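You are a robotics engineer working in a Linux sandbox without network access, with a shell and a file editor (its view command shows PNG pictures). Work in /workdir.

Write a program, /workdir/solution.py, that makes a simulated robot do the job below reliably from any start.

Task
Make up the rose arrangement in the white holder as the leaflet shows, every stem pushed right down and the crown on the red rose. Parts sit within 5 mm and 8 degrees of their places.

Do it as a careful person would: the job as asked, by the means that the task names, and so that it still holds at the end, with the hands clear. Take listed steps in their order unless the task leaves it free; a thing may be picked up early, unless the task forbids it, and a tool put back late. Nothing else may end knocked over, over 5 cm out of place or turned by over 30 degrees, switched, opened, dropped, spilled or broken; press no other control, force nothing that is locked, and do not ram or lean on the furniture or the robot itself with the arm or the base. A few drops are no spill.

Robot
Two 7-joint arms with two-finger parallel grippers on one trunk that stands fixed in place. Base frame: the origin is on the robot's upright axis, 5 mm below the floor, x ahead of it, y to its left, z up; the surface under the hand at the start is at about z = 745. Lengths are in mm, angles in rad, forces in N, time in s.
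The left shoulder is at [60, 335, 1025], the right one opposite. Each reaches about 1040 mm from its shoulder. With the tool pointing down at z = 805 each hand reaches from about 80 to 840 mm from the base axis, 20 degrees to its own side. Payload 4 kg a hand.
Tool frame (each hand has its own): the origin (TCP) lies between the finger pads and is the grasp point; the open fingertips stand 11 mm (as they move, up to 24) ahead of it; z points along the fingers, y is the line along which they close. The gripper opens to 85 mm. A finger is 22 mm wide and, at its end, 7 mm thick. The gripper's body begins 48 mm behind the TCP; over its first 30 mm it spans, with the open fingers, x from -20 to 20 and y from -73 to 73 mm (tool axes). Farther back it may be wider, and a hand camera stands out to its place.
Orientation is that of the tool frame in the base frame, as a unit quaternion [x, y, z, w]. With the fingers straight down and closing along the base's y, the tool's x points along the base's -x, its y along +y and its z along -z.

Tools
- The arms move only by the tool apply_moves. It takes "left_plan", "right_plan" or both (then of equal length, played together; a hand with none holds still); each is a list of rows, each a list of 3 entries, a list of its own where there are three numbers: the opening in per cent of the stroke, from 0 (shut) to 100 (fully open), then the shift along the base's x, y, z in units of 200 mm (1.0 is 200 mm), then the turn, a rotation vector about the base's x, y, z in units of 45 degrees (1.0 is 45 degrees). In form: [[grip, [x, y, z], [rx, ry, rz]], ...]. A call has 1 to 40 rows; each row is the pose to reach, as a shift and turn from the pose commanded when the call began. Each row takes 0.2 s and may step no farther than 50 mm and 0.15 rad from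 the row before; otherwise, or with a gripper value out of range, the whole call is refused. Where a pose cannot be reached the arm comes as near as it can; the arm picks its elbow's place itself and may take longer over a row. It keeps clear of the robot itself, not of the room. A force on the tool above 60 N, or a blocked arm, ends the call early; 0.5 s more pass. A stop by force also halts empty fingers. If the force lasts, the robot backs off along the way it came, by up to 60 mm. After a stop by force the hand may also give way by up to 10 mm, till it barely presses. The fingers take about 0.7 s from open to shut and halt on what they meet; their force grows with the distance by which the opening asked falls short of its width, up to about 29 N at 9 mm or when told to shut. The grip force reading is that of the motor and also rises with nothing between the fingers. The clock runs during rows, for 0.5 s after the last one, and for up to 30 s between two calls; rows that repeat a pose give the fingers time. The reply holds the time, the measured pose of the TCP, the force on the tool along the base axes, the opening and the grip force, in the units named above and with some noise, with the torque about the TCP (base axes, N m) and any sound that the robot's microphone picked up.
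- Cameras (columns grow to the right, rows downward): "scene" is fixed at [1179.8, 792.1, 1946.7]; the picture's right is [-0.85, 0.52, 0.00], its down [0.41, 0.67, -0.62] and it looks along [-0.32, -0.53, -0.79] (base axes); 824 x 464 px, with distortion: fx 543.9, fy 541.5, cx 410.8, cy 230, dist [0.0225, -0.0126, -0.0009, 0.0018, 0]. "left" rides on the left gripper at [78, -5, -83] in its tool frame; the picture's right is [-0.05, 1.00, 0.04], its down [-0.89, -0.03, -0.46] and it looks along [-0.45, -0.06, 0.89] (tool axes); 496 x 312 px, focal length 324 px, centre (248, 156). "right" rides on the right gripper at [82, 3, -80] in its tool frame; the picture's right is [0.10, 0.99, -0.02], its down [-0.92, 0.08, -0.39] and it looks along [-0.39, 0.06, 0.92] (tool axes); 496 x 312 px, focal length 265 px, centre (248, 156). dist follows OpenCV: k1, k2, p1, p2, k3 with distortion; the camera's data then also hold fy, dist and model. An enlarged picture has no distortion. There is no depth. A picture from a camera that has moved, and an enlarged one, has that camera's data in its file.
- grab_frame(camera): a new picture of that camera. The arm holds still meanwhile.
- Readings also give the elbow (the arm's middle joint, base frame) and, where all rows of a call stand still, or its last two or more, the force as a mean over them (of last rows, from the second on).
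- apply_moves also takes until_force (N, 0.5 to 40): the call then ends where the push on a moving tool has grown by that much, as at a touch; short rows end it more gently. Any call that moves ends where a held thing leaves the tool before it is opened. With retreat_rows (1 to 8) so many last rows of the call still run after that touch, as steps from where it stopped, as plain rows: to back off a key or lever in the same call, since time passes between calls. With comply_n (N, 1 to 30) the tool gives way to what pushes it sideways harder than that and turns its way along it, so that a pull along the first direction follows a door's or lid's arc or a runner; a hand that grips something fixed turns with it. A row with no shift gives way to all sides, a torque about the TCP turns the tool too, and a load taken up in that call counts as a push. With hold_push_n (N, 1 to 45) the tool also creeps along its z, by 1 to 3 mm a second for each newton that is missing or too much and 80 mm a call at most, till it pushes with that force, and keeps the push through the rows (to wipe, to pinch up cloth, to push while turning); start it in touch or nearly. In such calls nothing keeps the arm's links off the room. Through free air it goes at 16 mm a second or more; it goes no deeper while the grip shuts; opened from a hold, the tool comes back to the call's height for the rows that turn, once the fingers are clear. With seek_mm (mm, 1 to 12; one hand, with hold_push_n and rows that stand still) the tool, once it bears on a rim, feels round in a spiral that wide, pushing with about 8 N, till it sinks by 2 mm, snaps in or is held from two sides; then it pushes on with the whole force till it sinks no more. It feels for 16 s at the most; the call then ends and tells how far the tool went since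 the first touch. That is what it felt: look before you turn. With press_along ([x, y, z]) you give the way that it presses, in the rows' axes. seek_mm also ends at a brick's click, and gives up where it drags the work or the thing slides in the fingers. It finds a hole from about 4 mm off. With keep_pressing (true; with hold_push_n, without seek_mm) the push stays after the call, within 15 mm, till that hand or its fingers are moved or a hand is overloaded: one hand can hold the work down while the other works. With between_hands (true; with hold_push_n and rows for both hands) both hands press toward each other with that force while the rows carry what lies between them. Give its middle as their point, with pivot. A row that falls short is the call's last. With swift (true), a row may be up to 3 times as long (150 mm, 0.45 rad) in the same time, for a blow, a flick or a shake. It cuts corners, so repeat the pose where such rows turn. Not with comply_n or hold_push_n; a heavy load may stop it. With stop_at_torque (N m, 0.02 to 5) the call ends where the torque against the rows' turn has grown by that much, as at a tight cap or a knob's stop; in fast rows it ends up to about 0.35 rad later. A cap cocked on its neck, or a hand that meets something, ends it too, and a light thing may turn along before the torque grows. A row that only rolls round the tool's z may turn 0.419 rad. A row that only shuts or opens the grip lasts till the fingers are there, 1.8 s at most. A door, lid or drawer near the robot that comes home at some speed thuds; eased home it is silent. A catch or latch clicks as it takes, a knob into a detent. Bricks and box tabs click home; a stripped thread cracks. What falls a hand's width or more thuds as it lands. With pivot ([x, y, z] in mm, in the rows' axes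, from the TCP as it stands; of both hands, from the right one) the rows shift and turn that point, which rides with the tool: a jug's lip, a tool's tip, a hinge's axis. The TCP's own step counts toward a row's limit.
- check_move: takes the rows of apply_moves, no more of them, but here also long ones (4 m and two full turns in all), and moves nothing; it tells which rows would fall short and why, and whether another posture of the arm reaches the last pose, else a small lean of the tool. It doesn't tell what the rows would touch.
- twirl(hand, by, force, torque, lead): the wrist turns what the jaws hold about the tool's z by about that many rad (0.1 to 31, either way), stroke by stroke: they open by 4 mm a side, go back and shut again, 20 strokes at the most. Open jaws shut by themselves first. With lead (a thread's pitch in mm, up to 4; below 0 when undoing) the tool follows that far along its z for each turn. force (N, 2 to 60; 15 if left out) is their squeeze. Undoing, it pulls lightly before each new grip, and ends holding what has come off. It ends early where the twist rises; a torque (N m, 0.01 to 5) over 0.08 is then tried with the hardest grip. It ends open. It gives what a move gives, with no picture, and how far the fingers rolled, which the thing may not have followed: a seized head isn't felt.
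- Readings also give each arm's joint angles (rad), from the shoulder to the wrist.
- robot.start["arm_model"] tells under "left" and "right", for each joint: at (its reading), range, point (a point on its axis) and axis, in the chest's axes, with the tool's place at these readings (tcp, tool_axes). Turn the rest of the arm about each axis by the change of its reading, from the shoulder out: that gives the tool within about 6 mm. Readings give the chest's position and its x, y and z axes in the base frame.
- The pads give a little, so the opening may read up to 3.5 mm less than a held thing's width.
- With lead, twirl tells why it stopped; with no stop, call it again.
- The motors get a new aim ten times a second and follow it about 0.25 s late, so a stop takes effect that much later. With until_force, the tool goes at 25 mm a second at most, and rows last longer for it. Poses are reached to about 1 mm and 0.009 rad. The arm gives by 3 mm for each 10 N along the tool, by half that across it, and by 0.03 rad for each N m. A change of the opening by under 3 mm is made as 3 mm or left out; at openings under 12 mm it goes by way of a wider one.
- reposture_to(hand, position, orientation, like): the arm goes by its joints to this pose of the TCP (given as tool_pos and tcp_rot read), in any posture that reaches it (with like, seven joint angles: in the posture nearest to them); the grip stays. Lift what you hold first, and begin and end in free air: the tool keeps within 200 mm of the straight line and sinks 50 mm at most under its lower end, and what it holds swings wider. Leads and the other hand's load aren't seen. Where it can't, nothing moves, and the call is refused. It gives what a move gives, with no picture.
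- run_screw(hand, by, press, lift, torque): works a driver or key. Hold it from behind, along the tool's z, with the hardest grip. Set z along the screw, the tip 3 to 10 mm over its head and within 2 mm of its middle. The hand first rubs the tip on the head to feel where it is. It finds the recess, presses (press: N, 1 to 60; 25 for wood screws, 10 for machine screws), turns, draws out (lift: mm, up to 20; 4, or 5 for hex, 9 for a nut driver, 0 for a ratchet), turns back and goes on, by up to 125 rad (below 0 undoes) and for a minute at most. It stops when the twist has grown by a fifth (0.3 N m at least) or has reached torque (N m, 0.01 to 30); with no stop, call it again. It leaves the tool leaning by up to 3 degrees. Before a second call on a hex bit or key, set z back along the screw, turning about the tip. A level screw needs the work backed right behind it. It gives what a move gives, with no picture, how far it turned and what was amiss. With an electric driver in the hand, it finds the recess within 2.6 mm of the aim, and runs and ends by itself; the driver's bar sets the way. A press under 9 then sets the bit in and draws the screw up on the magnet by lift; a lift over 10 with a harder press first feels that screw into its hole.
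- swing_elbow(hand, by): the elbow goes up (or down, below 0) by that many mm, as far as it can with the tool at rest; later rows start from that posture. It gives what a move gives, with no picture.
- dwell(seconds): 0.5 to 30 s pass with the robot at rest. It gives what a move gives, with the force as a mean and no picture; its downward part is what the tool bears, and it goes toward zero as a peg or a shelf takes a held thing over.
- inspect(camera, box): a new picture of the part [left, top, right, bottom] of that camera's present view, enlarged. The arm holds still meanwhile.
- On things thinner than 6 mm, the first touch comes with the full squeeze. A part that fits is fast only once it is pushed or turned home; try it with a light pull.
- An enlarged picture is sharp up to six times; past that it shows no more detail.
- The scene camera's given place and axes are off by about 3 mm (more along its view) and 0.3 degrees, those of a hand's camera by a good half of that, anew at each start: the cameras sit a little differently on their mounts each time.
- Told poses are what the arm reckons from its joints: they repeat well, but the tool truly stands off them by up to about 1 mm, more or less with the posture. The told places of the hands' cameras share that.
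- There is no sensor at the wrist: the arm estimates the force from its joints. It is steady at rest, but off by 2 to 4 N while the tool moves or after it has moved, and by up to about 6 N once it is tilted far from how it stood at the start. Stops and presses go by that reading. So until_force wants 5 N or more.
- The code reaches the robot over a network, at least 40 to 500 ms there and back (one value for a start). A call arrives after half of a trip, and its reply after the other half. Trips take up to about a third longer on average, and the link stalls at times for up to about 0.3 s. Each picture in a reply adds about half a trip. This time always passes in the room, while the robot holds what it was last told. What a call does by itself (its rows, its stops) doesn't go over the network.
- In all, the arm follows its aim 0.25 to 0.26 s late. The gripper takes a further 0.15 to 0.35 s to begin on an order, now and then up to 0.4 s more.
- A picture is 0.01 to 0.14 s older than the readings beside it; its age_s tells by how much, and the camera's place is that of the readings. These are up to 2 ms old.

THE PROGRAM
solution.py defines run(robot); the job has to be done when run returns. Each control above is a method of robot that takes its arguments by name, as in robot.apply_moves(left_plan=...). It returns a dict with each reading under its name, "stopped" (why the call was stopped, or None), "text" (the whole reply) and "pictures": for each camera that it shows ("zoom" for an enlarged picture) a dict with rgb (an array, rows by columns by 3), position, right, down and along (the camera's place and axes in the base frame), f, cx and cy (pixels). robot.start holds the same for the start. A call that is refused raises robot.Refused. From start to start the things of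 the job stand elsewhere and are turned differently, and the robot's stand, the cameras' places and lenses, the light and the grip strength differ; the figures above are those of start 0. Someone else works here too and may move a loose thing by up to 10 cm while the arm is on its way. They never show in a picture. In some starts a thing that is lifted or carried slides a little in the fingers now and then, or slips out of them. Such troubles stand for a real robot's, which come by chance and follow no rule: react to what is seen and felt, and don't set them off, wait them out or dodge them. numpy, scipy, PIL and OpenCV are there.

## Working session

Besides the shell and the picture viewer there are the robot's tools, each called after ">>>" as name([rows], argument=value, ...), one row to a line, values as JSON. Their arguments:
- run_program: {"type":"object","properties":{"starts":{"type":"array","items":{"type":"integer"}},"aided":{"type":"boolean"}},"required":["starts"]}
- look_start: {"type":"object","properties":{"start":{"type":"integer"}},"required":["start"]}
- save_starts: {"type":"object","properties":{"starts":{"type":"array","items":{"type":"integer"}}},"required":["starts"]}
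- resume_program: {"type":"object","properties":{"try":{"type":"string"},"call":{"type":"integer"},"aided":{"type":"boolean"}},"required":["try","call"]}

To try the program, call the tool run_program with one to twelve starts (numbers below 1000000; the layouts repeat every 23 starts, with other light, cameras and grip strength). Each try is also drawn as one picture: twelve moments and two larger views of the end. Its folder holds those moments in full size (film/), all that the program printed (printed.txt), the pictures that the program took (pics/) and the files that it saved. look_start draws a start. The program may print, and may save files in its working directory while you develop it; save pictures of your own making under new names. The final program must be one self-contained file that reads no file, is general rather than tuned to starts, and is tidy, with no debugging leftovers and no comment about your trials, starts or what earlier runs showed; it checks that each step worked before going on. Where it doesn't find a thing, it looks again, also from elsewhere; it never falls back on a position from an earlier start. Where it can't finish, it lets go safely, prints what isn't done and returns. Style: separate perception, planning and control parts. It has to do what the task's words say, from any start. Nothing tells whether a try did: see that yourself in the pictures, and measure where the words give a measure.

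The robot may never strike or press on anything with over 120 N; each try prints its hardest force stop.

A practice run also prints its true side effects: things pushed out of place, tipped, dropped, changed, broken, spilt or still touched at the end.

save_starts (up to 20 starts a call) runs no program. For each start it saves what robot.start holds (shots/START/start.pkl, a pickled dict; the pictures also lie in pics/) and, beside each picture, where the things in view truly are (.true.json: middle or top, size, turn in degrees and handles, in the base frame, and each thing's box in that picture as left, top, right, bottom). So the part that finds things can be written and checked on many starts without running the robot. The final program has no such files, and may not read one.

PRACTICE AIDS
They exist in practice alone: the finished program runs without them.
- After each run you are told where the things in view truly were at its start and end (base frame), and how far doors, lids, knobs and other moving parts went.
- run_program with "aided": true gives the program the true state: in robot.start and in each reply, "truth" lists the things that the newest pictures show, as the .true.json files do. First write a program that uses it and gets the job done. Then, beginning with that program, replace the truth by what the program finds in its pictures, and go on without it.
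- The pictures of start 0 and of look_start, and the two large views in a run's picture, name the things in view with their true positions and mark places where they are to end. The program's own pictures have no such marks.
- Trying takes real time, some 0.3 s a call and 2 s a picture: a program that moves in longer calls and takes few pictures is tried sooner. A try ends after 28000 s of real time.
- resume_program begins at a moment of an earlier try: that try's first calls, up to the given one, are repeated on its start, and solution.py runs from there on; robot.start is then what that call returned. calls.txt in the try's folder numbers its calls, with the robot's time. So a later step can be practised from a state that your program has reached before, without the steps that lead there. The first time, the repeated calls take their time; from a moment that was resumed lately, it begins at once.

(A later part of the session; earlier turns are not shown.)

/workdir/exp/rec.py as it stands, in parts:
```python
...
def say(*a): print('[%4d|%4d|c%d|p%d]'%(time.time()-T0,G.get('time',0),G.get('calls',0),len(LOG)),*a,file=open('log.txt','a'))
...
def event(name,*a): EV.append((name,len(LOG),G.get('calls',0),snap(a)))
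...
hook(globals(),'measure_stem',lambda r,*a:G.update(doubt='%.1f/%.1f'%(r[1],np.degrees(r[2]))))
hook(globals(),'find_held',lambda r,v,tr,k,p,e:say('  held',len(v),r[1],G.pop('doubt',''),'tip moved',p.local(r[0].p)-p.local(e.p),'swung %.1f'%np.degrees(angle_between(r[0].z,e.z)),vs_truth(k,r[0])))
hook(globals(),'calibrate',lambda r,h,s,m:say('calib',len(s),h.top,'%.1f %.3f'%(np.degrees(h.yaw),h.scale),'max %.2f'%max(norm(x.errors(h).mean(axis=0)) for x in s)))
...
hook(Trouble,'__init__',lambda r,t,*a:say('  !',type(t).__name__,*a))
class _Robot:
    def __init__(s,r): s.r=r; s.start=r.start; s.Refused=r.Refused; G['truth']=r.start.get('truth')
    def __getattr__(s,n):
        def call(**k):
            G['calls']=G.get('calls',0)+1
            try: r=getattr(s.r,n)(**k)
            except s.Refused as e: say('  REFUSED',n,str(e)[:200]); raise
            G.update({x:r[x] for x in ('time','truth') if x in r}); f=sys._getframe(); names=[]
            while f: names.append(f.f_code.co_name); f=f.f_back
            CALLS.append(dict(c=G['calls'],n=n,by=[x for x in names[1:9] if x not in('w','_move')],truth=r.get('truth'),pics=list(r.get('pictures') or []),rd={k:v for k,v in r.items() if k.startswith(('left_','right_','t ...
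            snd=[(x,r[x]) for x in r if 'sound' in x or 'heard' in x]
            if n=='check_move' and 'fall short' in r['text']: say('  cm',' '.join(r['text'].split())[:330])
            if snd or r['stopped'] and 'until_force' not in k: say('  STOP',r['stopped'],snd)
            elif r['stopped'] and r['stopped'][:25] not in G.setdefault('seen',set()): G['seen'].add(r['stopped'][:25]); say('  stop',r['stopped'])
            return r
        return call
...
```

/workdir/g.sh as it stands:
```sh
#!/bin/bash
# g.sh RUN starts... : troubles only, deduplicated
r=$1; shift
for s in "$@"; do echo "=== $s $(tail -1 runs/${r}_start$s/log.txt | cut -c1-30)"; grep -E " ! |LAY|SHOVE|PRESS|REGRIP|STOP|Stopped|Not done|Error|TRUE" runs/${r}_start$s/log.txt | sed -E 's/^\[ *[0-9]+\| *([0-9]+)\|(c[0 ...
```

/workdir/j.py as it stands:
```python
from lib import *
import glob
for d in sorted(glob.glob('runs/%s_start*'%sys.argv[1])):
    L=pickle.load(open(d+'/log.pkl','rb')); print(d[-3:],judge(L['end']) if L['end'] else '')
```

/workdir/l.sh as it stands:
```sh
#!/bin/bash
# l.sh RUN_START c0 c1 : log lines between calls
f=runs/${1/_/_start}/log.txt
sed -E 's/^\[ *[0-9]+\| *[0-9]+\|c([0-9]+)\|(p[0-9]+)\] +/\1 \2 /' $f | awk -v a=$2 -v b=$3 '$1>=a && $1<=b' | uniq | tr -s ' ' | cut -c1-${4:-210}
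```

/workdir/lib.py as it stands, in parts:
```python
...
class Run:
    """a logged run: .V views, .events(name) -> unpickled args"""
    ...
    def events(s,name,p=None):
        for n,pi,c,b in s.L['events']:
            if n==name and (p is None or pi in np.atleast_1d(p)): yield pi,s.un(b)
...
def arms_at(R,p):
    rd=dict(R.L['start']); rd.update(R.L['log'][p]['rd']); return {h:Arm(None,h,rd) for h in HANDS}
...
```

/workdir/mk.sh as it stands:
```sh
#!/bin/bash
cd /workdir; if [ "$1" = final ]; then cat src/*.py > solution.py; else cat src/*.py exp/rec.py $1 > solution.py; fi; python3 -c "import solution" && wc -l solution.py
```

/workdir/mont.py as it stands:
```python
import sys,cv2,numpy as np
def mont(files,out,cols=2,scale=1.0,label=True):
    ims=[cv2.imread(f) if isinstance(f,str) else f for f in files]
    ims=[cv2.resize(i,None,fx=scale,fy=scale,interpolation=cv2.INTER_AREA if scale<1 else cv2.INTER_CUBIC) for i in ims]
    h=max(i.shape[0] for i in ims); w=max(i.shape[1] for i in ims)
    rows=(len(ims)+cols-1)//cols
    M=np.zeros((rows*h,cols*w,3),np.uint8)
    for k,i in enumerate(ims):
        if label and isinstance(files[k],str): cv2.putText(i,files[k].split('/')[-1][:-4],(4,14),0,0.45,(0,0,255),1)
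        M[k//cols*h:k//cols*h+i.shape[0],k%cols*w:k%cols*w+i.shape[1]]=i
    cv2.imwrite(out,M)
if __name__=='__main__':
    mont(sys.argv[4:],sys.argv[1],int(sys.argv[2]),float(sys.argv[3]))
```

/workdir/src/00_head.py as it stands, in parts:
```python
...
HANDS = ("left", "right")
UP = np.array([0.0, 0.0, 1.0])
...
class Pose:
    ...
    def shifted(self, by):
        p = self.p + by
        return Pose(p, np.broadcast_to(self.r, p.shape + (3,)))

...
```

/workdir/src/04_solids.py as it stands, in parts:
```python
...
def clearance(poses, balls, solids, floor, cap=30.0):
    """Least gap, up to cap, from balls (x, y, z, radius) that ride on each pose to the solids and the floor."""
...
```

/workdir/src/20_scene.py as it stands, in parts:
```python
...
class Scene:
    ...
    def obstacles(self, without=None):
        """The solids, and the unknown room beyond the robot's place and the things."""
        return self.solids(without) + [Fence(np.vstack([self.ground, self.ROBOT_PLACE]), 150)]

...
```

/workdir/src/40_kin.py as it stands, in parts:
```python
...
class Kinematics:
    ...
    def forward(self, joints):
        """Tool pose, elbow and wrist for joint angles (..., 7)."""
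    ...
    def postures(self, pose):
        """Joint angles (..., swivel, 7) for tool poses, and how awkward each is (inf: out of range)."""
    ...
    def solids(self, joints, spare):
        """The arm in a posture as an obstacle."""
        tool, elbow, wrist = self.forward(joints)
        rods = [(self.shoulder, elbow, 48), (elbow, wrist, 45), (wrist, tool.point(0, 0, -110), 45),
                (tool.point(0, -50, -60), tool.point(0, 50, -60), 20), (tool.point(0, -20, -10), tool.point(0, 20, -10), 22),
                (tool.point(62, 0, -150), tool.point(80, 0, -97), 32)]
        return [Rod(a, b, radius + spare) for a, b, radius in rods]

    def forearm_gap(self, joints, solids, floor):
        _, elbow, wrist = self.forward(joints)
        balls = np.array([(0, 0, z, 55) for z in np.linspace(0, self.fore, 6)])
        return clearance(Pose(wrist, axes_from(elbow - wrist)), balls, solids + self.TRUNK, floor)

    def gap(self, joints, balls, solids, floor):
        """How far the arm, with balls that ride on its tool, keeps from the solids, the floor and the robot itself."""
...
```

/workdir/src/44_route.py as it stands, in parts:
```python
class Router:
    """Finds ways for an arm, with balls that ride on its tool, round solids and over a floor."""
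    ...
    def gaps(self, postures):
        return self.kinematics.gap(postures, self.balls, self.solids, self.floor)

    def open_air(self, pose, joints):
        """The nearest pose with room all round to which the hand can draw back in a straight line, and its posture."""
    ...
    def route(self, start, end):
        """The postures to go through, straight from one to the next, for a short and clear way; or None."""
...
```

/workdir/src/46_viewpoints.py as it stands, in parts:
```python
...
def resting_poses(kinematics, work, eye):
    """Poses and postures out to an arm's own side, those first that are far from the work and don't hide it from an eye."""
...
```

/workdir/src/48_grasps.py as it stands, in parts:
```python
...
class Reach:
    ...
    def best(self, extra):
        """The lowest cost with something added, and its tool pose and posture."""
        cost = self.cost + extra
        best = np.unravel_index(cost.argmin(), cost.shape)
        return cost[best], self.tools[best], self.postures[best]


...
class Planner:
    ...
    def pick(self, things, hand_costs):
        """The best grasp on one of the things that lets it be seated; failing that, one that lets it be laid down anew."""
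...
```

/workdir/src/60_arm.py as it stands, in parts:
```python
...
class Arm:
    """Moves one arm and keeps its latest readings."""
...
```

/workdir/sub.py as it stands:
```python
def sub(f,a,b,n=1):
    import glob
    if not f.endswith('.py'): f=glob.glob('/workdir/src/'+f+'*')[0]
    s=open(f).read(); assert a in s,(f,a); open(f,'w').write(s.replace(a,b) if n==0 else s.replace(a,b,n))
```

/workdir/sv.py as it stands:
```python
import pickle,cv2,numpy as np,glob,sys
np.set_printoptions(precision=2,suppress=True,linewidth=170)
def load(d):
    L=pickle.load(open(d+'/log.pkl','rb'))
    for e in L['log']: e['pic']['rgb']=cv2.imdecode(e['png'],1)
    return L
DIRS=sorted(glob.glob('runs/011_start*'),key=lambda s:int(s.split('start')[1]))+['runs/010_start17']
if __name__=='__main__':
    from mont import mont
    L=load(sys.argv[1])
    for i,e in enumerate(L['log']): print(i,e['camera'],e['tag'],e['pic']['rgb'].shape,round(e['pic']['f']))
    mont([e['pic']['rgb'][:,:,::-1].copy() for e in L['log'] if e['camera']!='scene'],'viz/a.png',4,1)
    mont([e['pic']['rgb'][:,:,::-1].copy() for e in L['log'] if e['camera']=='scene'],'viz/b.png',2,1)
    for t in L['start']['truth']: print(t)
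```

```bash
cd /workdir; ./l.sh 016_55 0 30 | head -30; cat src/40_kin.py
```

```text
0 p3 ! NoWay there is no clear way for the left arm
2 p3 ! NoWay there is no clear way for the right arm
3 p3 ! NoWay there is no clear way for the left arm
4 p4 ! NoWay there is no clear way for the left arm
4 p4 ! NoWay there is no clear way for the right arm
4 p4 ! NoWay there is no clear way for the left arm
5 p5 ! NoWay there is no clear way for the left arm
7 p7 ! NoWay there is no clear way for the left arm
7 p7 ! NoWay there is no clear way for the right arm
7 p7 ! NoWay there is no clear way for the left arm
8 p8 ! NoWay there is no clear way for the left arm
8 p8 ! NoWay there is no clear way for the right arm
8 p8 ! NoWay there is no clear way for the left arm
9 p9 ! NoWay there is no clear way for the right arm
11 p11 ! NoWay there is no clear way for the left arm
11 p11 ! NoWay there is no clear way for the right arm
11 p11 ! NoWay there is no clear way for the left arm
12 p12 ! NoWay there is no clear way for the right arm
12 p12 ! NoWay there is no clear way for the left arm
12 p12 ! NoWay there is no clear way for the right arm
13 p13 ! NoWay there is no clear way for the left arm
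15 p15 ! NoWay there is no clear way for the left arm
15 p15 ! NoWay there is no clear way for the right arm
15 p15 ! NoWay there is no clear way for the left arm
16 p16 ! NoWay there is no clear way for the left arm
16 p16 ! NoWay there is no clear way for the right arm
16 p16 ! NoWay there is no clear way for the left arm
17 p17 ! NoWay there is no clear way for the right arm
19 p19 ! NoWay there is no clear way for the left arm
19 p19 ! NoWay there is no clear way for the right arm


# ---------------------------------------------------------------- Planning: the arms' reach and routes

def fingertip_reach(opening):
    """How far the fingertips stand ahead of the TCP."""
    return np.sqrt(57.5 ** 2 - (opening / 2 - 5.7) ** 2) - 33


def hand_balls(opening):
    """The gripper, its camera and the wrist as balls in the tool frame."""
    tip, face = fingertip_reach(opening), opening / 2
    knuckle, outer = np.array([face + 7.5, tip - 44.5]), np.array([face + 25.5, tip - 51])
    crank = np.array([56 + 0.08 * opening, -63 - 0.28 * opening])
    finger = [(x, face + 3.7, z, 4.2) for x in (-7.5, 0, 7.5) for z in np.linspace(tip - 3.5, tip - 35, 6)]
    finger += [(x, *yz, 7) for x in (-7, 7) for yz in [(face + 11, tip - 37), (face + 18, tip - 45)]]
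    finger += [(x, *yz, 7.5) for x in (-7, 7) for yz in np.linspace(outer, crank, 4)]
    finger += [(x, *yz, 7) for x in (-13, 0, 13) for yz in np.linspace(knuckle, [13, -77], 5)[:-1]]
    body = [(0, y, z, 17) for y, z in ((0, -64), (-22, -78), (22, -78), (0, -90))]
    body += [(22 * np.cos(a), 22 * np.sin(a), -112, 17) for a in np.arange(6) * np.pi / 3]
    body += [(0, 0, z, r) for z, r in ((-140, 41), (-180, 41), (-220, 43), (-265, 48), (-310, 55))]
    body += [(-45, y, z, 15) for y in (-8, 8) for z in (-93, -111)]
    body += [(82, 0, -97, 22), (55, 0, -110, 11)]
    body += [(x, y, -149, 16) for x in (48, 68) for y in (-35, -12, 12, 35)]
    return np.vstack([finger, np.multiply(finger, [1, -1, 1, 1]), np.add(body, [0, 0, 0, 5])])


class Kinematics:
    """One arm as a ball shoulder, a hinged elbow and a ball wrist."""

    SWIVELS = np.radians([0, -20, 20, -40, 40, -60, 60, -80, 80])
    TRUNK = [Rod(np.array(a, float), np.array(b, float), radius) for a, b, radius in (
        ((-65, 0, 700), (-65, 0, 1600), 45), ((-10, -70, 1620), (-10, 70, 1620), 150), ((10, -420, 660), (10, 420, 660), 150))]

    def __init__(self, model, chest):
        points = np.array(model["point"] + [model["tcp"]], float)
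        axes = unit(np.array(model["axis"], float))
        tool = np.array(model["tool_axes"], float).T
        for j, reading in enumerate(model["at"]):
            back = turn(-reading * axes[j])
            points[j + 1:] = (points[j + 1:] - points[j]) @ back.T + points[j]
            axes[j + 1:] = axes[j + 1:] @ back.T
            tool = back @ tool
        frame = axes_from(points[7] - points[5], np.cross(axes[1], points[7] - points[5]))
        self.signs = np.sign([axes[j] @ frame[:, 2 - j % 2] for j in range(7)])
        heights = (points - points[0]) @ frame[:, 2]
        self.upper, self.fore, self.hand = np.diff(heights[[1, 3, 5, 7]])
        self.shoulder = chest.point(*(points[0] + heights[1] * frame[:, 2]))
        self.frame = chest.r @ frame
        self.tool = frame.T @ tool
        self.limits = np.array(model["range"], float)
        self.side = np.sign(self.shoulder[1])

    @staticmethod
    def _euler(r):
        """z-y-z angles of rotation matrices, the middle one positive."""
        first = np.arctan2(r[..., 1, 2], r[..., 0, 2])
        last = np.arctan2(r[..., 2, 1], -r[..., 2, 0])
        return first, np.arccos(np.clip(r[..., 2, 2], -1, 1)), last

    def forward(self, joints):
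        """Tool pose, elbow and wrist for joint angles (..., 7)."""
        angles = np.asarray(joints, float) * self.signs
        r, frames = self.frame, []
        for j in range(7):
            r = r @ turn(angles[..., j, None] * np.eye(3)[2 - j % 2])
            frames.append(r)
        elbow = self.shoulder + self.upper * frames[1][..., 2]
        wrist = elbow + self.fore * frames[3][..., 2]
        return Pose(wrist + self.hand * r[..., 2], r @ self.tool), elbow, wrist

    def postures(self, pose):
        """Joint angles (..., swivel, 7) for tool poses, and how awkward each is (inf: out of range)."""
        flange = pose.r @ self.tool.T
        span = pose.p - self.hand * flange[..., 2] - self.shoulder
        length = norm(span)[..., None]
        line = unit(span)[..., None, :]
        top = unit(across(UP, line))
        out = np.cos(self.SWIVELS)[:, None] * top + np.sin(self.SWIVELS)[:, None] * np.cross(top, line)
        lift = np.arccos(np.clip((self.upper ** 2 + length ** 2 - self.fore ** 2) / (2 * self.upper * length), -1, 1))
        bend = np.arccos(np.clip((length ** 2 - self.upper ** 2 - self.fore ** 2) / (2 * self.upper * self.fore), -1, 1))
        hinge = np.cross(out, line)

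        def link(angle):
            z = np.cos(angle)[..., None] * line + np.sin(angle)[..., None] * out
            return np.stack([np.cross(hinge, z), hinge, z], axis=-1)

        shoulder = self._euler(self.frame.T @ link(lift))
        wrist = self._euler(np.swapaxes(link(lift - bend), -1, -2) @ flange[..., None, :, :])
        behind = np.abs(shoulder[2]) > np.pi / 2 + 0.4
        shoulder = (wrap(shoulder[0] + np.pi * behind), np.where(behind, -1, 1) * shoulder[1],
                    wrap(shoulder[2] + np.pi * behind))
        joints = np.stack([*shoulder, bend + 0 * wrist[0], *wrist], axis=-1) * self.signs
        room = np.minimum(joints - self.limits[:, 0], self.limits[:, 1] - joints)
        room[..., 3] = np.minimum(room[..., 3], joints[..., 3] - 0.25)
        room[..., 5] = np.minimum(room[..., 5], np.abs(joints[..., 5]) - 0.1)
        inward = np.maximum(0, -self.side * self.SWIVELS)
        cost = 0.5 * self.SWIVELS ** 2 + inward ** 2 + 6 * np.sum(np.maximum(0, 0.5 - room) ** 2, axis=-1)
        elbow = self.shoulder + self.upper * link(lift)[..., 2]
        return joints, np.where((room.min(axis=-1) > 0.1) & (norm(elbow[..., :2]) > 170), cost, np.inf)

    def solids(self, joints, spare):
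        """The arm in a posture as an obstacle."""
        tool, elbow, wrist = self.forward(joints)
        rods = [(self.shoulder, elbow, 48), (elbow, wrist, 45), (wrist, tool.point(0, 0, -110), 45),
                (tool.point(0, -50, -60), tool.point(0, 50, -60), 20), (tool.point(0, -20, -10), tool.point(0, 20, -10), 22),
                (tool.point(62, 0, -150), tool.point(80, 0, -97), 32)]
        return [Rod(a, b, radius + spare) for a, b, radius in rods]

    def forearm_gap(self, joints, solids, floor):
        _, elbow, wrist = self.forward(joints)
        balls = np.array([(0, 0, z, 55) for z in np.linspace(0, self.fore, 6)])
        return clearance(Pose(wrist, axes_from(elbow - wrist)), balls, solids + self.TRUNK, floor)

    def gap(self, joints, balls, solids, floor):
        """How far the arm, with balls that ride on its tool, keeps from the solids, the floor and the robot itself."""
        tool, elbow, _ = self.forward(joints)
        upper_arm = np.array([(0, 0, z, 55) for z in np.linspace(0, self.upper - 100, 5)])
        column = Rod(self.shoulder, self.shoulder - 290 * UP, 60)
        folded = segment_distance(tool.place(balls[:, :3]), self.shoulder, elbow[..., None, :]) - balls[:, 3] - 60
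        return np.min([clearance(tool, balls, solids + self.TRUNK + [column], floor), folded.min(axis=-1),
                       clearance(Pose(elbow, axes_from(self.shoulder - elbow)), upper_arm, solids + self.TRUNK, floor),
                       self.forearm_gap(joints, solids, floor)], axis=0)
```

```bash
cd /workdir && cat > /tmp/a.py <<'EOF'
from lib import *
np.set_printoptions(precision=1,suppress=True,linewidth=200)
R=Run('016_55'); A=arms_at(R,0); a=A['left']; b=A['right']
S=b.kinematics.solids(b.joints,25)
r=Router(a.kinematics,a.balls,S,1050)
print(r.gaps(a.joints[None]), r.open_air(a.pose,a.joints)[0].p)
for g,p in resting_poses(a.kinematics,np.array([[600,0,745.]]),np.array([1180,792,1946.])):
    o,q=r.open_air(g,p); print(g.p,p,r.gaps(p[None]),o.p,q,r.gaps(q[None]), r.route(a.joints,q))
EOF
PYTHONPATH=. python3 /tmp/a.py | head -20; grep -n "def clearance" -A16 src/04_solids.py
```

```text
58:def clearance(poses, balls, solids, floor, cap=30.0):
59-    """Least gap, up to cap, from balls (x, y, z, radius) that ride on each pose to the solids and the floor."""
60-    points = poses.place(balls[:, :3])
61-    radii, squares = np.broadcast_to(balls[:, 3], points.shape[:-1]), np.einsum("...k,...k", points, points)
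62-    gaps = np.minimum(points[..., 2] - radii - floor, cap)
63-    for solid in solids:
64-        near = squares - 2 * (points @ solid.middle) < (solid.extent + cap + balls[:, 3]) ** 2 - solid.middle @ solid.middle
65-        if near.any():
66-            gaps[near] = np.minimum(gaps[near], solid.distance(points[near]) - radii[near])
67-    return gaps.min(axis=-1)Traceback (most recent call last):
  File "/tmp/a.py", line 1, in <module>
    from lib import *
  File "/workdir/lib.py", line 2, in <module>
    for _f in sorted(_g.glob('/workdir/src/*.py')): exec(compile(open(_f).read(),_f,'exec'))
                                                    ~~~~^^^^^^^^^^^^^^^^^^^^^^^^^^^^^^^^^^^^
  File "/workdir/src/00_head.py", line 8, in <module>
    import cv2
ModuleNotFoundError: No module named 'cv2'
```

```bash
cd /workdir && cp /tmp/a.py a.py && python3 a.py 2>&1 | head -20
```

```text
[16.] [ 432.7  156.3 1128. ]
[ 373.8  544.6 1134.8] [-0.6  0.2 -0.   1.4 -0.   1.6  0. ] [18.6] [ 373.8  544.6 1134.8] [-0.6  0.2 -0.   1.4 -0.   1.6  0. ] [18.6] None
[ 308.1  618.  1134.8] [-0.9  0.2 -0.   1.4 -0.   1.6  0. ] [18.6] [ 308.1  618.  1134.8] [-0.9  0.2 -0.   1.4 -0.   1.6  0. ] [18.6] None
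[ 225.8  672.1 1134.8] [-1.1  0.2 -0.   1.4 -0.   1.6  0. ] [18.6] [ 225.8  672.1 1134.8] [-1.1  0.2 -0.   1.4 -0.   1.6  0. ] [18.6] None
[ 132.3  703.1 1134.8] [-1.4  0.2 -0.   1.4 -0.   1.6  0. ] [18.6] [ 132.3  703.1 1134.8] [-1.4  0.2 -0.   1.4 -0.   1.6  0. ] [18.6] None
[  33.9  709.1 1134.8] [-1.6  0.2 -0.   1.4 -0.   1.6  0. ] [18.6] [  33.9  709.1 1134.8] [-1.6  0.2 -0.   1.4 -0.   1.6  0. ] [18.6] None
[ -62.6  689.6 1134.8] [-1.9  0.2  0.   1.4 -0.   1.6  0. ] [18.6] [ -62.6  689.6 1134.8] [-1.9  0.2  0.   1.4 -0.   1.6  0. ] [18.6] None
```

```bash
cd /workdir && cat > e.py <<'EOF'
from sub import sub
sub('40','upper_arm, solids + self.TRUNK, floor)','upper_arm, solids + self.TRUNK, -np.inf)')
EOF
python3 e.py; python3 a.py | head -3 | cut -c1-200; ./mk.sh
```

```text
[30.] [ 432.7  156.3 1128. ]
[ 373.8  544.6 1134.8] [-0.6  0.2 -0.   1.4 -0.   1.6  0. ] [30.] [ 373.8  544.6 1134.8] [-0.6  0.2 -0.   1.4 -0.   1.6  0. ] [30.] [array([-0.3,  0.2, -0.3,  1.4,  0.1,  1.6,  1.3]), array([-0.6,  0.
[ 308.1  618.  1134.8] [-0.9  0.2 -0.   1.4 -0.   1.6  0. ] [30.] [ 308.1  618.  1134.8] [-0.9  0.2 -0.   1.4 -0.   1.6  0. ] [30.] [array([-0.4,  0.2, -0.3,  1.4,  0.1,  1.6,  1.3]), array([-0.9,  0.
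2447 solution.py
```

>>> run_program(starts=[55,56], aided=true)

```text
start 55: the program ran to its end; ended at 246 s after 112 calls; force stops 0; side effects: bq frill is still touched; picture: runs/017_start55/film.png
truly, at the start (base frame, mm): flower holder middle [712.0, 61.0, 787.0], turned -115.0 degrees; pleated frill middle [906.0, 256.0, 770.0], turned -153.0 degrees; cream stem rose middle [462.0, -76.0, 778.0], turned -47.0 degrees; cream stem rose middle [412.0, -183.0, 787.0], turned 96.0 degrees; cream stem rose middle [586.0, -92.0, 758.0], turned 95.0 degrees; cream stem rose middle [483.0, -198.0, 787.0], turned 179.0 degrees; cream stem rose middle [650.0, -126.0, 753.0], turned 43.0 degrees; cream stem rose middle [510.0, -267.0, 787.0], turned 0.0 degrees; red stem rose middle [438.0, -257.0, 800.0], turned -123.0 degrees; butterfly pick middle [627.0, -225.0, 811.0], turned -131.0 degrees; butterfly pick middle [581.0, -279.0, 811.0], turned -131.0 degrees; butterfly pick middle [536.0, -332.0, 811.0], turned -131.0 degrees; little crown middle [727.0, 292.0, 746.0], turned -101.0 degrees; stem block middle [502.0, -214.0, 755.0], turned -131.0 degrees; rose arrangement leaflet middle [852.0, -202.0, 866.0], turned -135.0 degrees
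truly, at the end (base frame, mm): flower holder middle [712.0, 61.0, 787.0], turned -115.0 degrees; pleated frill middle [714.0, 60.0, 922.0], turned -145.0 degrees; cream stem rose middle [462.0, -76.0, 778.0], turned -47.0 degrees; cream stem rose middle [412.0, -183.0, 787.0], turned 96.0 degrees; cream stem rose middle [586.0, -92.0, 758.0], turned 95.0 degrees; cream stem rose middle [483.0, -198.0, 787.0], turned 179.0 degrees; cream stem rose middle [650.0, -126.0, 753.0], turned 43.0 degrees; cream stem rose middle [510.0, -267.0, 787.0], turned 0.0 degrees; red stem rose middle [438.0, -257.0, 800.0], turned -123.0 degrees; butterfly pick middle [627.0, -225.0, 811.0], turned -131.0 degrees; butterfly pick middle [581.0, -279.0, 811.0], turned -131.0 degrees; butterfly pick middle [536.0, -332.0, 811.0], turned -131.0 degrees; little crown middle [727.0, 292.0, 746.0], turned -101.0 degrees; rose arrangement leaflet middle [852.0, -202.0, 866.0], turned -135.0 degrees; stem block middle [502.0, -214.0, 755.0], turned -131.0 degrees
CRASH

start 56: the program ran to its end; ended at 348 s after 157 calls; force stops 0; side effects: bq frill is still touched; picture: runs/017_start56/film.png
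truly, at the start (base frame, mm): flower holder middle [548.0, 424.0, 790.0], turned 18.0 degrees; pleated frill middle [653.0, 684.0, 773.0], turned -33.0 degrees; cream stem rose middle [381.0, 213.0, 791.0], turned 79.0 degrees; cream stem rose middle [324.0, 29.0, 762.0], turned 72.0 degrees; cream stem rose middle [454.0, 238.0, 791.0], turned 173.0 degrees; cream stem rose middle [442.0, 162.0, 791.0], turned -102.0 degrees; cream stem rose middle [510.0, 187.0, 791.0], turned -46.0 degrees; cream stem rose middle [519.0, -6.0, 762.0], turned 71.0 degrees; red stem rose middle [460.0, 56.0, 800.0], turned -46.0 degrees; butterfly pick middle [575.0, 217.0, 815.0], turned -100.0 degrees; butterfly pick middle [562.0, 146.0, 815.0], turned -101.0 degrees; butterfly pick middle [549.0, 77.0, 815.0], turned -101.0 degrees; little crown middle [349.0, 397.0, 749.0], turned -162.0 degrees; stem block middle [464.0, 160.0, 758.0], turned -101.0 degrees
truly, at the end (base frame, mm): flower holder middle [548.0, 424.0, 790.0], turned 18.0 degrees; pleated frill middle [551.0, 425.0, 926.0], turned -72.0 degrees; cream stem rose middle [381.0, 213.0, 791.0], turned 79.0 degrees; cream stem rose middle [324.0, 29.0, 762.0], turned 72.0 degrees; cream stem rose middle [454.0, 238.0, 791.0], turned 173.0 degrees; cream stem rose middle [442.0, 162.0, 791.0], turned -102.0 degrees; cream stem rose middle [510.0, 187.0, 791.0], turned -46.0 degrees; cream stem rose middle [519.0, -6.0, 762.0], turned 71.0 degrees; red stem rose middle [460.0, 56.0, 800.0], turned -46.0 degrees; butterfly pick middle [575.0, 217.0, 815.0], turned -100.0 degrees; butterfly pick middle [562.0, 146.0, 815.0], turned -101.0 degrees; butterfly pick middle [549.0, 77.0, 815.0], turned -101.0 degrees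; little crown middle [349.0, 397.0, 749.0], turned -162.0 degrees; rose arrangement leaflet middle [856.0, 277.0, 861.0], turned -100.0 degrees; stem block middle [464.0, 160.0, 758.0], turned -101.0 degrees
CRASH
```

```bash
cd /workdir && tail -22 runs/017_start55/log.txt | cut -c1-200; ./g.sh 017 55 56 | head -30
```

```text
         ~~~~^^^^^^^^^^^^^^^
  File "solution.py", line 2358, in run
    Florist(lookout).arrange()
    ~~~~~~~~~~~~~~~~~~~~~~~~^^
  File "solution.py", line 2303, in arrange
    self._transfer(scene.next_kind())
    ~~~~~~~~~~~~~~^^^^^^^^^^^^^^^^^^^
  File "solution.py", line 2314, in _transfer
    if pick and not (pick.direct and self.handler.seat()) and not self.handler.put_aside():
                                     ~~~~~~~~~~~~~~~~~^^
  File "solution.py", line 2185, in seat
    self._measure(put, attempt > 0)
    ~~~~~~~~~~~~~^^^^^^^^^^^^^^^^^^
  File "solution.py", line 2161, in _measure
    pose, sure = find_held(views, load.kind, pads, arm.part)
                 ~~~~~~~~~^^^^^^^^^^^^^^^^^^^^^^^^^^^^^^^^^^
  File "solution.py", line 2397, in w
    if after: after(r,*a,**k)
              ~~~~~^^^^^^^^^^
TypeError: <lambda>() missing 1 required positional argument: 'e'

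[ 193| 245|c111|p38] END
=== 55 [ 193| 245|c111|p38] END
c63 p26 ! NoWay there is no clear way for the left arm
c64 p26 ! NoWay there is no clear way for the left arm
c65 p26 ! NoWay there is no clear way for the left arm
TypeError: <lambda>() missing 1 required positional argument: 'e'
=== 56 [ 265| 347|c156|p56] END
c60 p26 ! NoWay there is no clear way for the left arm
c61 p26 ! NoWay there is no clear way for the left arm
c62 p26 ! NoWay there is no clear way for the left arm
TypeError: <lambda>() missing 1 required positional argument: 'e'
```

```bash
cd /workdir && cat > e.py <<'EOF'
from sub import sub
sub('exp/rec.py',"lambda r,v,tr,k,p,e:say('  held'","lambda r,v,k,p,e:say('  held'")
sub('exp/rec.py',"class _Robot:","""def _travel(s,goal,posture,solids,floor,_old=Arm.travel):
    try: _old(s,goal,posture,solids,floor)
    except Trouble: event('travel',Router(s.kinematics,s.balls,solids,floor),s.pose,s.joints,goal,posture); raise
Arm.travel=_travel
class _Robot:""")
EOF
python3 e.py; ./l.sh 017_55 0 120 150 | head -40; cat > a.py <<'EOF'
from lib import *
np.set_printoptions(precision=2,suppress=True,linewidth=200)
R=Run('017_55')
for c in R.L['calls'][50:68]: print(c['c'],c['n'],c['by'][:5],c['rd'].get('left_tool_pos'),np.array(c['rd'].get('left_joint angles')),c['pics'])
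EOF
python3 a.py | cut -c1-200
```

```text
13 p7 calib 2 [712.4 60.5 836.6] 4.5 1.039 max 0.01
37 p16 calib 9 [712.4 60.9 838.1] 4.6 1.030 max 0.41
45 p20 stock False 8 lea(889,-238,997 t0|76/65) blo(503,-217,733 t0|53/52) cre^(482,-197,807 t4|77/76) cre^(511,-266,807 t4|75/74) red^(439,-257,832 t
51 p23 stock False 11 lea(889,-238,997 t0|76/65) blo(503,-217,733 t0|53/52) cre^(413,-181,807 t4|82/74) cre^(482,-197,807 t4|78/77) red^(439,-257,833 
60 p26 stock True 14 lea(889,-238,997 t0|76/65) blo(503,-217,733 t0|53/52) cre^(413,-181,807 t4|82/74) cre^(482,-197,807 t4|78/77) red^(439,-257,833 t
60 p26 PICK left fri(907,255,800 t0|87/58) cost 0.7 lean 0 w28 direct True
63 p26 ! NoWay there is no clear way for the left arm
63 p26 PICK left fri(907,255,800 t0|87/58) cost 0.0 lean 0 w28 direct True
64 p26 ! NoWay there is no clear way for the left arm
64 p26 PICK left fri(907,255,800 t0|87/58) cost 0.0 lean 0 w28 direct True
65 p26 ! NoWay there is no clear way for the left arm
65 p26 PICK left fri(907,255,800 t0|87/58) cost 0.0 lean 0 w28 direct True
66 p26 ! NoWay there is no clear way for the left arm
66 p26 PICK left fri(907,255,800 t0|87/58) cost 0.0 lean 0 w28 direct True
67 p26 ! NoWay there is no clear way for the left arm
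67 p26 PICK left fri(907,255,800 t0|87/58) cost 0.0 lean 0 w28 direct True
68 p26 ! NoWay there is no clear way for the left arm
68 p26 Setback: there is no clear way for the left arm.
72 p28 holder True [712.2 60.8 838.1] 4.5 ([712.0, 61.0], -115.0)
91 p35 stock True 7 lea(889,-238,997 t0|76/65) blo(503,-217,733 t0|53/52) cre^(482,-197,807 t4|77/72) cre^(511,-266,807 t4|77/70) red^(438,-258,832 t0
91 p35 PICK left fri(907,254,800 t0|45/43) cost 0.0 lean 0 w28 direct True
92 p35 ! NoWay there is no clear way for the left arm
92 p35 PICK left fri(907,254,800 t0|45/43) cost 0.0 lean 0 w28 direct True
93 p35 ! NoWay there is no clear way for the left arm
93 p35 PICK left fri(907,254,800 t0|45/43) cost 0.4 lean -15 w28 direct True
94 p35 ! NoWay there is no clear way for the left arm
94 p35 PICK left fri(907,254,800 t0|45/43) cost 0.4 lean 15 w28 direct True
95 p35 ! NoWay there is no clear way for the left arm
95 p35 PICK left fri(907,254,800 t0|45/43) cost 0.5 lean 15 w28 direct True
96 p35 ! NoWay there is no clear way for the left arm
96 p35 PICK left fri(907,254,800 t0|45/43) cost 0.8 lean -29 w28 direct True
101 p36 again fri(905,253,800 t0|46/37) 0.36 moved [-1.2 -0.7 0. ] ERR [-0.1 -2.1 -0.1] tilt 0.0/0
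105 p36 shut 3.1
106 p36 seat ('frill', 0.0)
111 p38 Traceback (most recent call last):
111 p38 END
51 grab_frame ['whole', 'survey', 'find_holder', 'run', 'run'] None None ['right']
52 reposture_to ['_swing', 'travel', 'travel', '_travel_to_any', 'aim'] [373.6, 544.6, 1134.3] [-0.58  0.15  0.02  1.4  -0.01  1.58  0.01] []
53 grab_frame ['whole', 'survey', 'find_holder', 'run', 'run'] None None ['right']
54 reposture_to ['_swing', 'travel', 'travel', '_travel_to_any', 'aim'] [373.4, 544.7, 1134.3] [-0.58  0.15  0.02  1.4  -0.01  1.58  0.01] []
55 reposture_to ['_swing', 'travel', 'travel', '_travel_to_any', 'aim'] [373.5, 544.6, 1134.3] [-0.58  0.15  0.02  1.4  -0.01  1.58  0.01] []
56 grab_frame ['whole', 'survey', 'find_holder', 'run', 'run'] None None ['right']
57 reposture_to ['_swing', 'travel', 'travel', '_travel_to_any', 'aim'] [373.5, 544.6, 1134.3] [-0.58  0.15  0.02  1.4  -0.01  1.58  0.01] []
58 reposture_to ['_swing', 'travel', 'travel', '_travel_to_any', 'aim'] [373.6, 544.5, 1134.2] [-0.58  0.15  0.02  1.4  -0.01  1.58  0.01] []
59 reposture_to ['_swing', 'travel', 'travel', '_travel_to_any', 'aim'] [373.5, 544.7, 1134.3] [-0.58  0.15  0.02  1.4  -0.01  1.58  0.01] []
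60 grab_frame ['whole', 'survey', 'find_holder', 'run', 'run'] None None ['right']
61 reposture_to ['_swing', 'travel', 'travel', '_travel_to_any', 'park'] [373.5, 544.6, 1134.2] [-0.58  0.15  0.02  1.4  -0.01  1.58  0.01] []
62 reposture_to ['_swing', 'travel', 'travel', '_travel_to_any', 'park'] [373.6, 544.6, 1134.3] [-0.58  0.15  0.02  1.4  -0.01  1.58  0.01] []
63 apply_moves ['grip', '_reach_for', '_grasp', 'take', '_transfer'] [373.5, 544.7, 1134.3] [-0.58  0.15  0.02  1.4  -0.01  1.58  0.01] []
64 apply_moves ['grip', '_reach_for', '_grasp', 'take', '_transfer'] [373.5, 544.7, 1134.3] [-0.58  0.15  0.02  1.4  -0.01  1.58  0.01] []
65 apply_moves ['grip', '_reach_for', '_grasp', 'take', '_transfer'] [373.5, 544.7, 1134.3] [-0.58  0.15  0.02  1.4  -0.01  1.58  0.01] []
66 apply_moves ['grip', '_reach_for', '_grasp', 'take', '_transfer'] [373.5, 544.7, 1134.3] [-0.58  0.15  0.02  1.4  -0.01  1.58  0.01] []
67 apply_moves ['grip', '_reach_for', '_grasp', 'take', '_transfer'] [373.5, 544.7, 1134.3] [-0.58  0.15  0.02  1.4  -0.01  1.58  0.01] []
68 apply_moves ['grip', '_reach_for', '_grasp', 'take', '_transfer'] [373.5, 544.7, 1134.3] [-0.58  0.15  0.02  1.4  -0.01  1.58  0.01] []
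```

```bash
cd /workdir && cat > a.py <<'EOF'
from lib import *
np.set_printoptions(precision=2,suppress=True,linewidth=200)
R=Run('017_55'); A=arms_at(R,25); 
print([ (c['n'],c['truth'] and len(c['truth'])) for c in R.L['calls'][100:111]])
rd=dict(R.L['start']); rd.update(R.L['calls'][62]['rd']); A={h:Arm(None,h,rd) for h in HANDS}
pl,things,hc=next(R.events('pick',26))[1]; pick=pl.pick(things,hc); sc=pl.scene
a,b=A['left'],A['right']; S=b.kinematics.solids(b.joints,25)+sc.obstacles()
r=Router(a.kinematics,a.balls,S,sc.table+50)
goal=pick.tool.shifted(-60*pick.tool.z); o,q=r.open_air(goal,pick.posture)
print(goal.p,goal.z,pick.posture,o.p,q,r.gaps(np.array([a.joints,pick.posture,q])))
for s in S: 
    g=a.kinematics.gap(np.array([pick.posture,q]),a.balls,[s],0)
    if g.min()<29: print(type(s).__name__,s.middle,g)
EOF
python3 a.py | cut -c1-400 | head
```

```text
[('grab_frame', 14), ('apply_moves', 14), ('check_move', 14), ('apply_moves', 14), ('apply_moves', 14), ('apply_moves', 14), ('apply_moves', 14), ('reposture_to', 15), ('reposture_to', 15), ('grab_frame', 15), ('inspect', 15)]
[794.02 320.9  858.83] [ 0.31 -0.18 -0.93] [-0.05  1.08 -0.    0.92 -0.26  0.85  2.29] [794.02 320.9  858.83] [-0.05  1.08 -0.    0.92 -0.26  0.85  2.29] [ 30.   -12.55 -12.55]
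Lathe [907.9  255.15 769.91] [9.42 9.42]
```

```bash
cd /workdir && cat >> a.py <<'EOF'
k=a.kinematics
print(sc.table, k.forward(q)[0].p, k.gap(q[None],a.balls,[],sc.table+50), k.forearm_gap(q[None],[],sc.table+50), clearance(goal[None],a.balls,[],sc.table+50),clearance(goal[None],a.balls,S,0))
for h in (0,30,60,90): print(k.postures(goal.shifted(h*UP))[1], k.postures(goal.shifted(h*UP))[0][0])
EOF
python3 a.py | cut -c1-400 | tail -5; cat src/04_solids.py | sed -n 1,57p
```

```text
735.7257708749514 [812.64 310.15 802.82] [-12.55] [30.] [30.] [30.]
[0.   0.18 0.06 0.78 0.24 1.8  0.55 3.1  0.97] [-0.07  0.97 -0.    0.98 -0.26  0.91  2.3 ]
[0.   0.18 0.06 0.74 0.24 1.73 0.55 3.04 0.97] [-0.07  0.94 -0.    0.94 -0.25  0.97  2.28]
[0.   0.18 0.06 0.73 0.24 1.68 0.55 2.99 0.97] [-0.07  0.92 -0.    0.89 -0.23  1.04  2.26]
[0.   0.18 0.06 0.73 0.24 1.65 0.55 2.96 0.97] [-0.07  0.9  -0.    0.83 -0.23  1.12  2.24]


def segment_distance(points, a, b):
    along = np.clip(dot(points - a, b - a) / np.maximum(dot(b - a, b - a), 1e-9), 0, 1)
    return norm(points - a - along[..., None] * (b - a))


class Rod:
    def __init__(self, a, b, radius):
        self.a, self.b, self.radius = a, b, radius
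        self.middle, self.extent = (a + b) / 2, norm(b - a) / 2 + radius

    def distance(self, points):
        return segment_distance(points, self.a, self.b) - self.radius


class Box:
    def __init__(self, pose, half):
        self.pose, self.half = pose, np.asarray(half, float)
        self.middle, self.extent = pose.p, norm(self.half)

    def distance(self, points):
        over = np.abs(self.pose.local(points)) - self.half
        return norm(np.maximum(over, 0)) + np.minimum(over.max(axis=-1), 0)


class Lathe:
    """A solid of revolution whose section is a convex polygon of (radius, height), anticlockwise."""

    def __init__(self, pose, section):
        self.pose, self.section = pose, np.asarray(section, float)
        height = (self.section[:, 1].min() + self.section[:, 1].max()) / 2
        self.middle, self.extent = pose.point(0, 0, height), norm(self.section - [0, height]).max()

    def distance(self, points):
        local = self.pose.local(points)
        flat = np.stack([np.hypot(local[..., 0], local[..., 1]), local[..., 2]], axis=-1)
        nearest, inside = np.inf, True
        for a, b in zip(self.section, np.roll(self.section, -1, axis=0)):
            if a[0] or b[0]:
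                nearest = np.minimum(nearest, segment_distance(flat, a, b))
                inside = inside & ((flat - a) @ [a[1] - b[1], b[0] - a[0]] > 0)
        return np.where(inside, -nearest, nearest)


class Fence:
    """All that lies farther than a margin outside the ground plan of some points."""

    middle, extent = np.zeros(3), np.inf

    def __init__(self, points, margin):
        self.sides = ConvexHull(points[:, :2]).equations - [0, 0, margin]

    def distance(self, points):
        return -np.max(points[..., :2] @ self.sides[:, :2].T + self.sides[:, 2], axis=-1)
```

```bash
cd /workdir && cat > e.py <<'EOF'
from sub import sub
sub('44',"if best[1] and np.isfinite","if np.isfinite")
EOF
python3 e.py; ./mk.sh
```

```text
2451 solution.py
```

>>> run_program(starts=[55,56], aided=true)

```text
start 55: the program ran to its end; ended at 1905 s after 1031 calls; force stops 0; side effects: none; picture: runs/018_start55/film.png
truly, at the start (base frame, mm): flower holder middle [712.0, 61.0, 787.0], turned -115.0 degrees; pleated frill middle [906.0, 256.0, 770.0], turned -153.0 degrees; cream stem rose middle [462.0, -76.0, 778.0], turned -47.0 degrees; cream stem rose middle [412.0, -183.0, 787.0], turned 96.0 degrees; cream stem rose middle [586.0, -92.0, 758.0], turned 95.0 degrees; cream stem rose middle [483.0, -198.0, 787.0], turned 179.0 degrees; cream stem rose middle [650.0, -126.0, 753.0], turned 43.0 degrees; cream stem rose middle [510.0, -267.0, 787.0], turned 0.0 degrees; red stem rose middle [438.0, -257.0, 800.0], turned -123.0 degrees; butterfly pick middle [627.0, -225.0, 811.0], turned -131.0 degrees; butterfly pick middle [581.0, -279.0, 811.0], turned -131.0 degrees; butterfly pick middle [536.0, -332.0, 811.0], turned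 -131.0 degrees; little crown middle [727.0, 292.0, 746.0], turned -101.0 degrees; stem block middle [502.0, -214.0, 755.0], turned -131.0 degrees; rose arrangement leaflet middle [852.0, -202.0, 866.0], turned -135.0 degrees
truly, at the end (base frame, mm): flower holder middle [712.0, 61.0, 787.0], turned -115.0 degrees; pleated frill middle [713.0, 60.0, 843.0], turned -172.0 degrees; cream stem rose middle [656.0, 57.0, 840.0], turned -31.0 degrees; cream stem rose middle [679.0, 106.0, 840.0], turned 142.0 degrees; cream stem rose middle [766.0, 64.0, 840.0], turned -22.0 degrees; cream stem rose middle [689.0, 12.0, 840.0], turned -156.0 degrees; cream stem rose middle [742.0, 15.0, 840.0], turned -171.0 degrees; cream stem rose middle [734.0, 109.0, 840.0], turned 37.0 degrees; red stem rose middle [711.0, 59.0, 853.0], turned -77.0 degrees; butterfly pick middle [706.0, 127.0, 863.0], turned -175.0 degrees; butterfly pick middle [773.0, 31.0, 863.0], turned -116.0 degrees; butterfly pick middle [658.0, 22.0, 864.0], turned -55.0 degrees; little crown middle [711.0, 58.0, 908.0], turned -178.0 degrees
The arrangement is complete.

start 56: the program ran to its end; ended at 1010 s after 580 calls; force stops 0; side effects: none; picture: runs/018_start56/film.png
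truly, at the start (base frame, mm): flower holder middle [548.0, 424.0, 790.0], turned 18.0 degrees; pleated frill middle [653.0, 684.0, 773.0], turned -33.0 degrees; cream stem rose middle [381.0, 213.0, 791.0], turned 79.0 degrees; cream stem rose middle [324.0, 29.0, 762.0], turned 72.0 degrees; cream stem rose middle [454.0, 238.0, 791.0], turned 173.0 degrees; cream stem rose middle [442.0, 162.0, 791.0], turned -102.0 degrees; cream stem rose middle [510.0, 187.0, 791.0], turned -46.0 degrees; cream stem rose middle [519.0, -6.0, 762.0], turned 71.0 degrees; red stem rose middle [460.0, 56.0, 800.0], turned -46.0 degrees; butterfly pick middle [575.0, 217.0, 815.0], turned -100.0 degrees; butterfly pick middle [562.0, 146.0, 815.0], turned -101.0 degrees; butterfly pick middle [549.0, 77.0, 815.0], turned -101.0 degrees; little crown middle [349.0, 397.0, 749.0], turned -162.0 degrees; stem block middle [464.0, 160.0, 758.0], turned -101.0 degrees
truly, at the end (base frame, mm): flower holder middle [548.0, 424.0, 790.0], turned 18.0 degrees; pleated frill middle [548.0, 425.0, 847.0], turned -31.0 degrees; cream stem rose middle [537.0, 370.0, 844.0], turned 48.0 degrees; cream stem rose middle [558.0, 480.0, 844.0], turned -161.0 degrees; cream stem rose middle [590.0, 386.0, 844.0], turned -158.0 degrees; cream stem rose middle [497.0, 408.0, 844.0], turned -104.0 degrees; cream stem rose middle [599.0, 442.0, 844.0], turned 32.0 degrees; cream stem rose middle [507.0, 462.0, 844.0], turned 120.0 degrees; red stem rose middle [547.0, 423.0, 857.0], turned -8.0 degrees; butterfly pick middle [612.0, 411.0, 867.0], turned -103.0 degrees; butterfly pick middle [528.0, 489.0, 867.0], turned -161.0 degrees; butterfly pick middle [504.0, 375.0, 867.0], turned -44.0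 degrees; little crown middle [545.0, 422.0, 913.0], turned -127.0 degrees
Not done: a red rose isn't seen to sit true; a crown isn't seen to sit true.
```

```bash
cd /workdir && ./g.sh 018 55 56 | head -50; python3 j.py 018
```

```text
=== 55 [1571|1905|c1030|p214] END
c235 p65 LAY [578.  -74.5 767.9]
c318 p81 LAY [534.  -32.2 768.5]
c510 p120 ! NoWay the butterfly lies a little otherwise
c514 p121 ! NoWay the butterfly lies a little otherwise
c567 p128 ! NoWay the butterfly lies a little otherwise
c640 p140 REGRIP left but^(653,27,912 t2|66/37) cost 0.0 lean 9 w23
c656 p143 REGRIP left but^(659,26,915 t2|72/31) cost 0.1 lean 10 w23
c685 p149 LAY [799.2 243.5 763.2]
c739 p159 LAY [795.8 239.2 758.9]
c790 p169 LAY [796.1 239.7 761.4]
c841 p179 LAY [800.3 243.5 762.8]
c891 p187 LAY [798.4 242.9 761.4]
c945 p197 LAY [796.2 240.6 760.9]
c1014 p211 REGRIP left cro^(707,58,909 t4|82/81) cost 0.3 lean -9 w53
=== 56 [ 856|1010|c579|p140] END
c343 p87 LAY [639.5 604.4 774.2]
c409 p102 PRESS [547.8 418.7 952.5]
c420 p104 PRESS [548.2 419.  951.5]
c431 p106 PRESS [548.  418.8 951.7]
t55 fri1.4/0 cre2.0/3 cre1.9/3 cre1.9/3 cre0.8/0 cre2.0/4 cre1.9/4 red2.5/1 but1.0/0y0 but1.7/1y-1 but1.8/1y0 cro3.4/1
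t56 fri1.0/0 cre0.8/0 cre2.7/4 cre1.7/3 cre1.8/2 cre1.8/3 cre1.4/0 red1.7/2 but2.6/3y-1 but1.1/1y1 but2.0/0y-2 cro3.9/2
```

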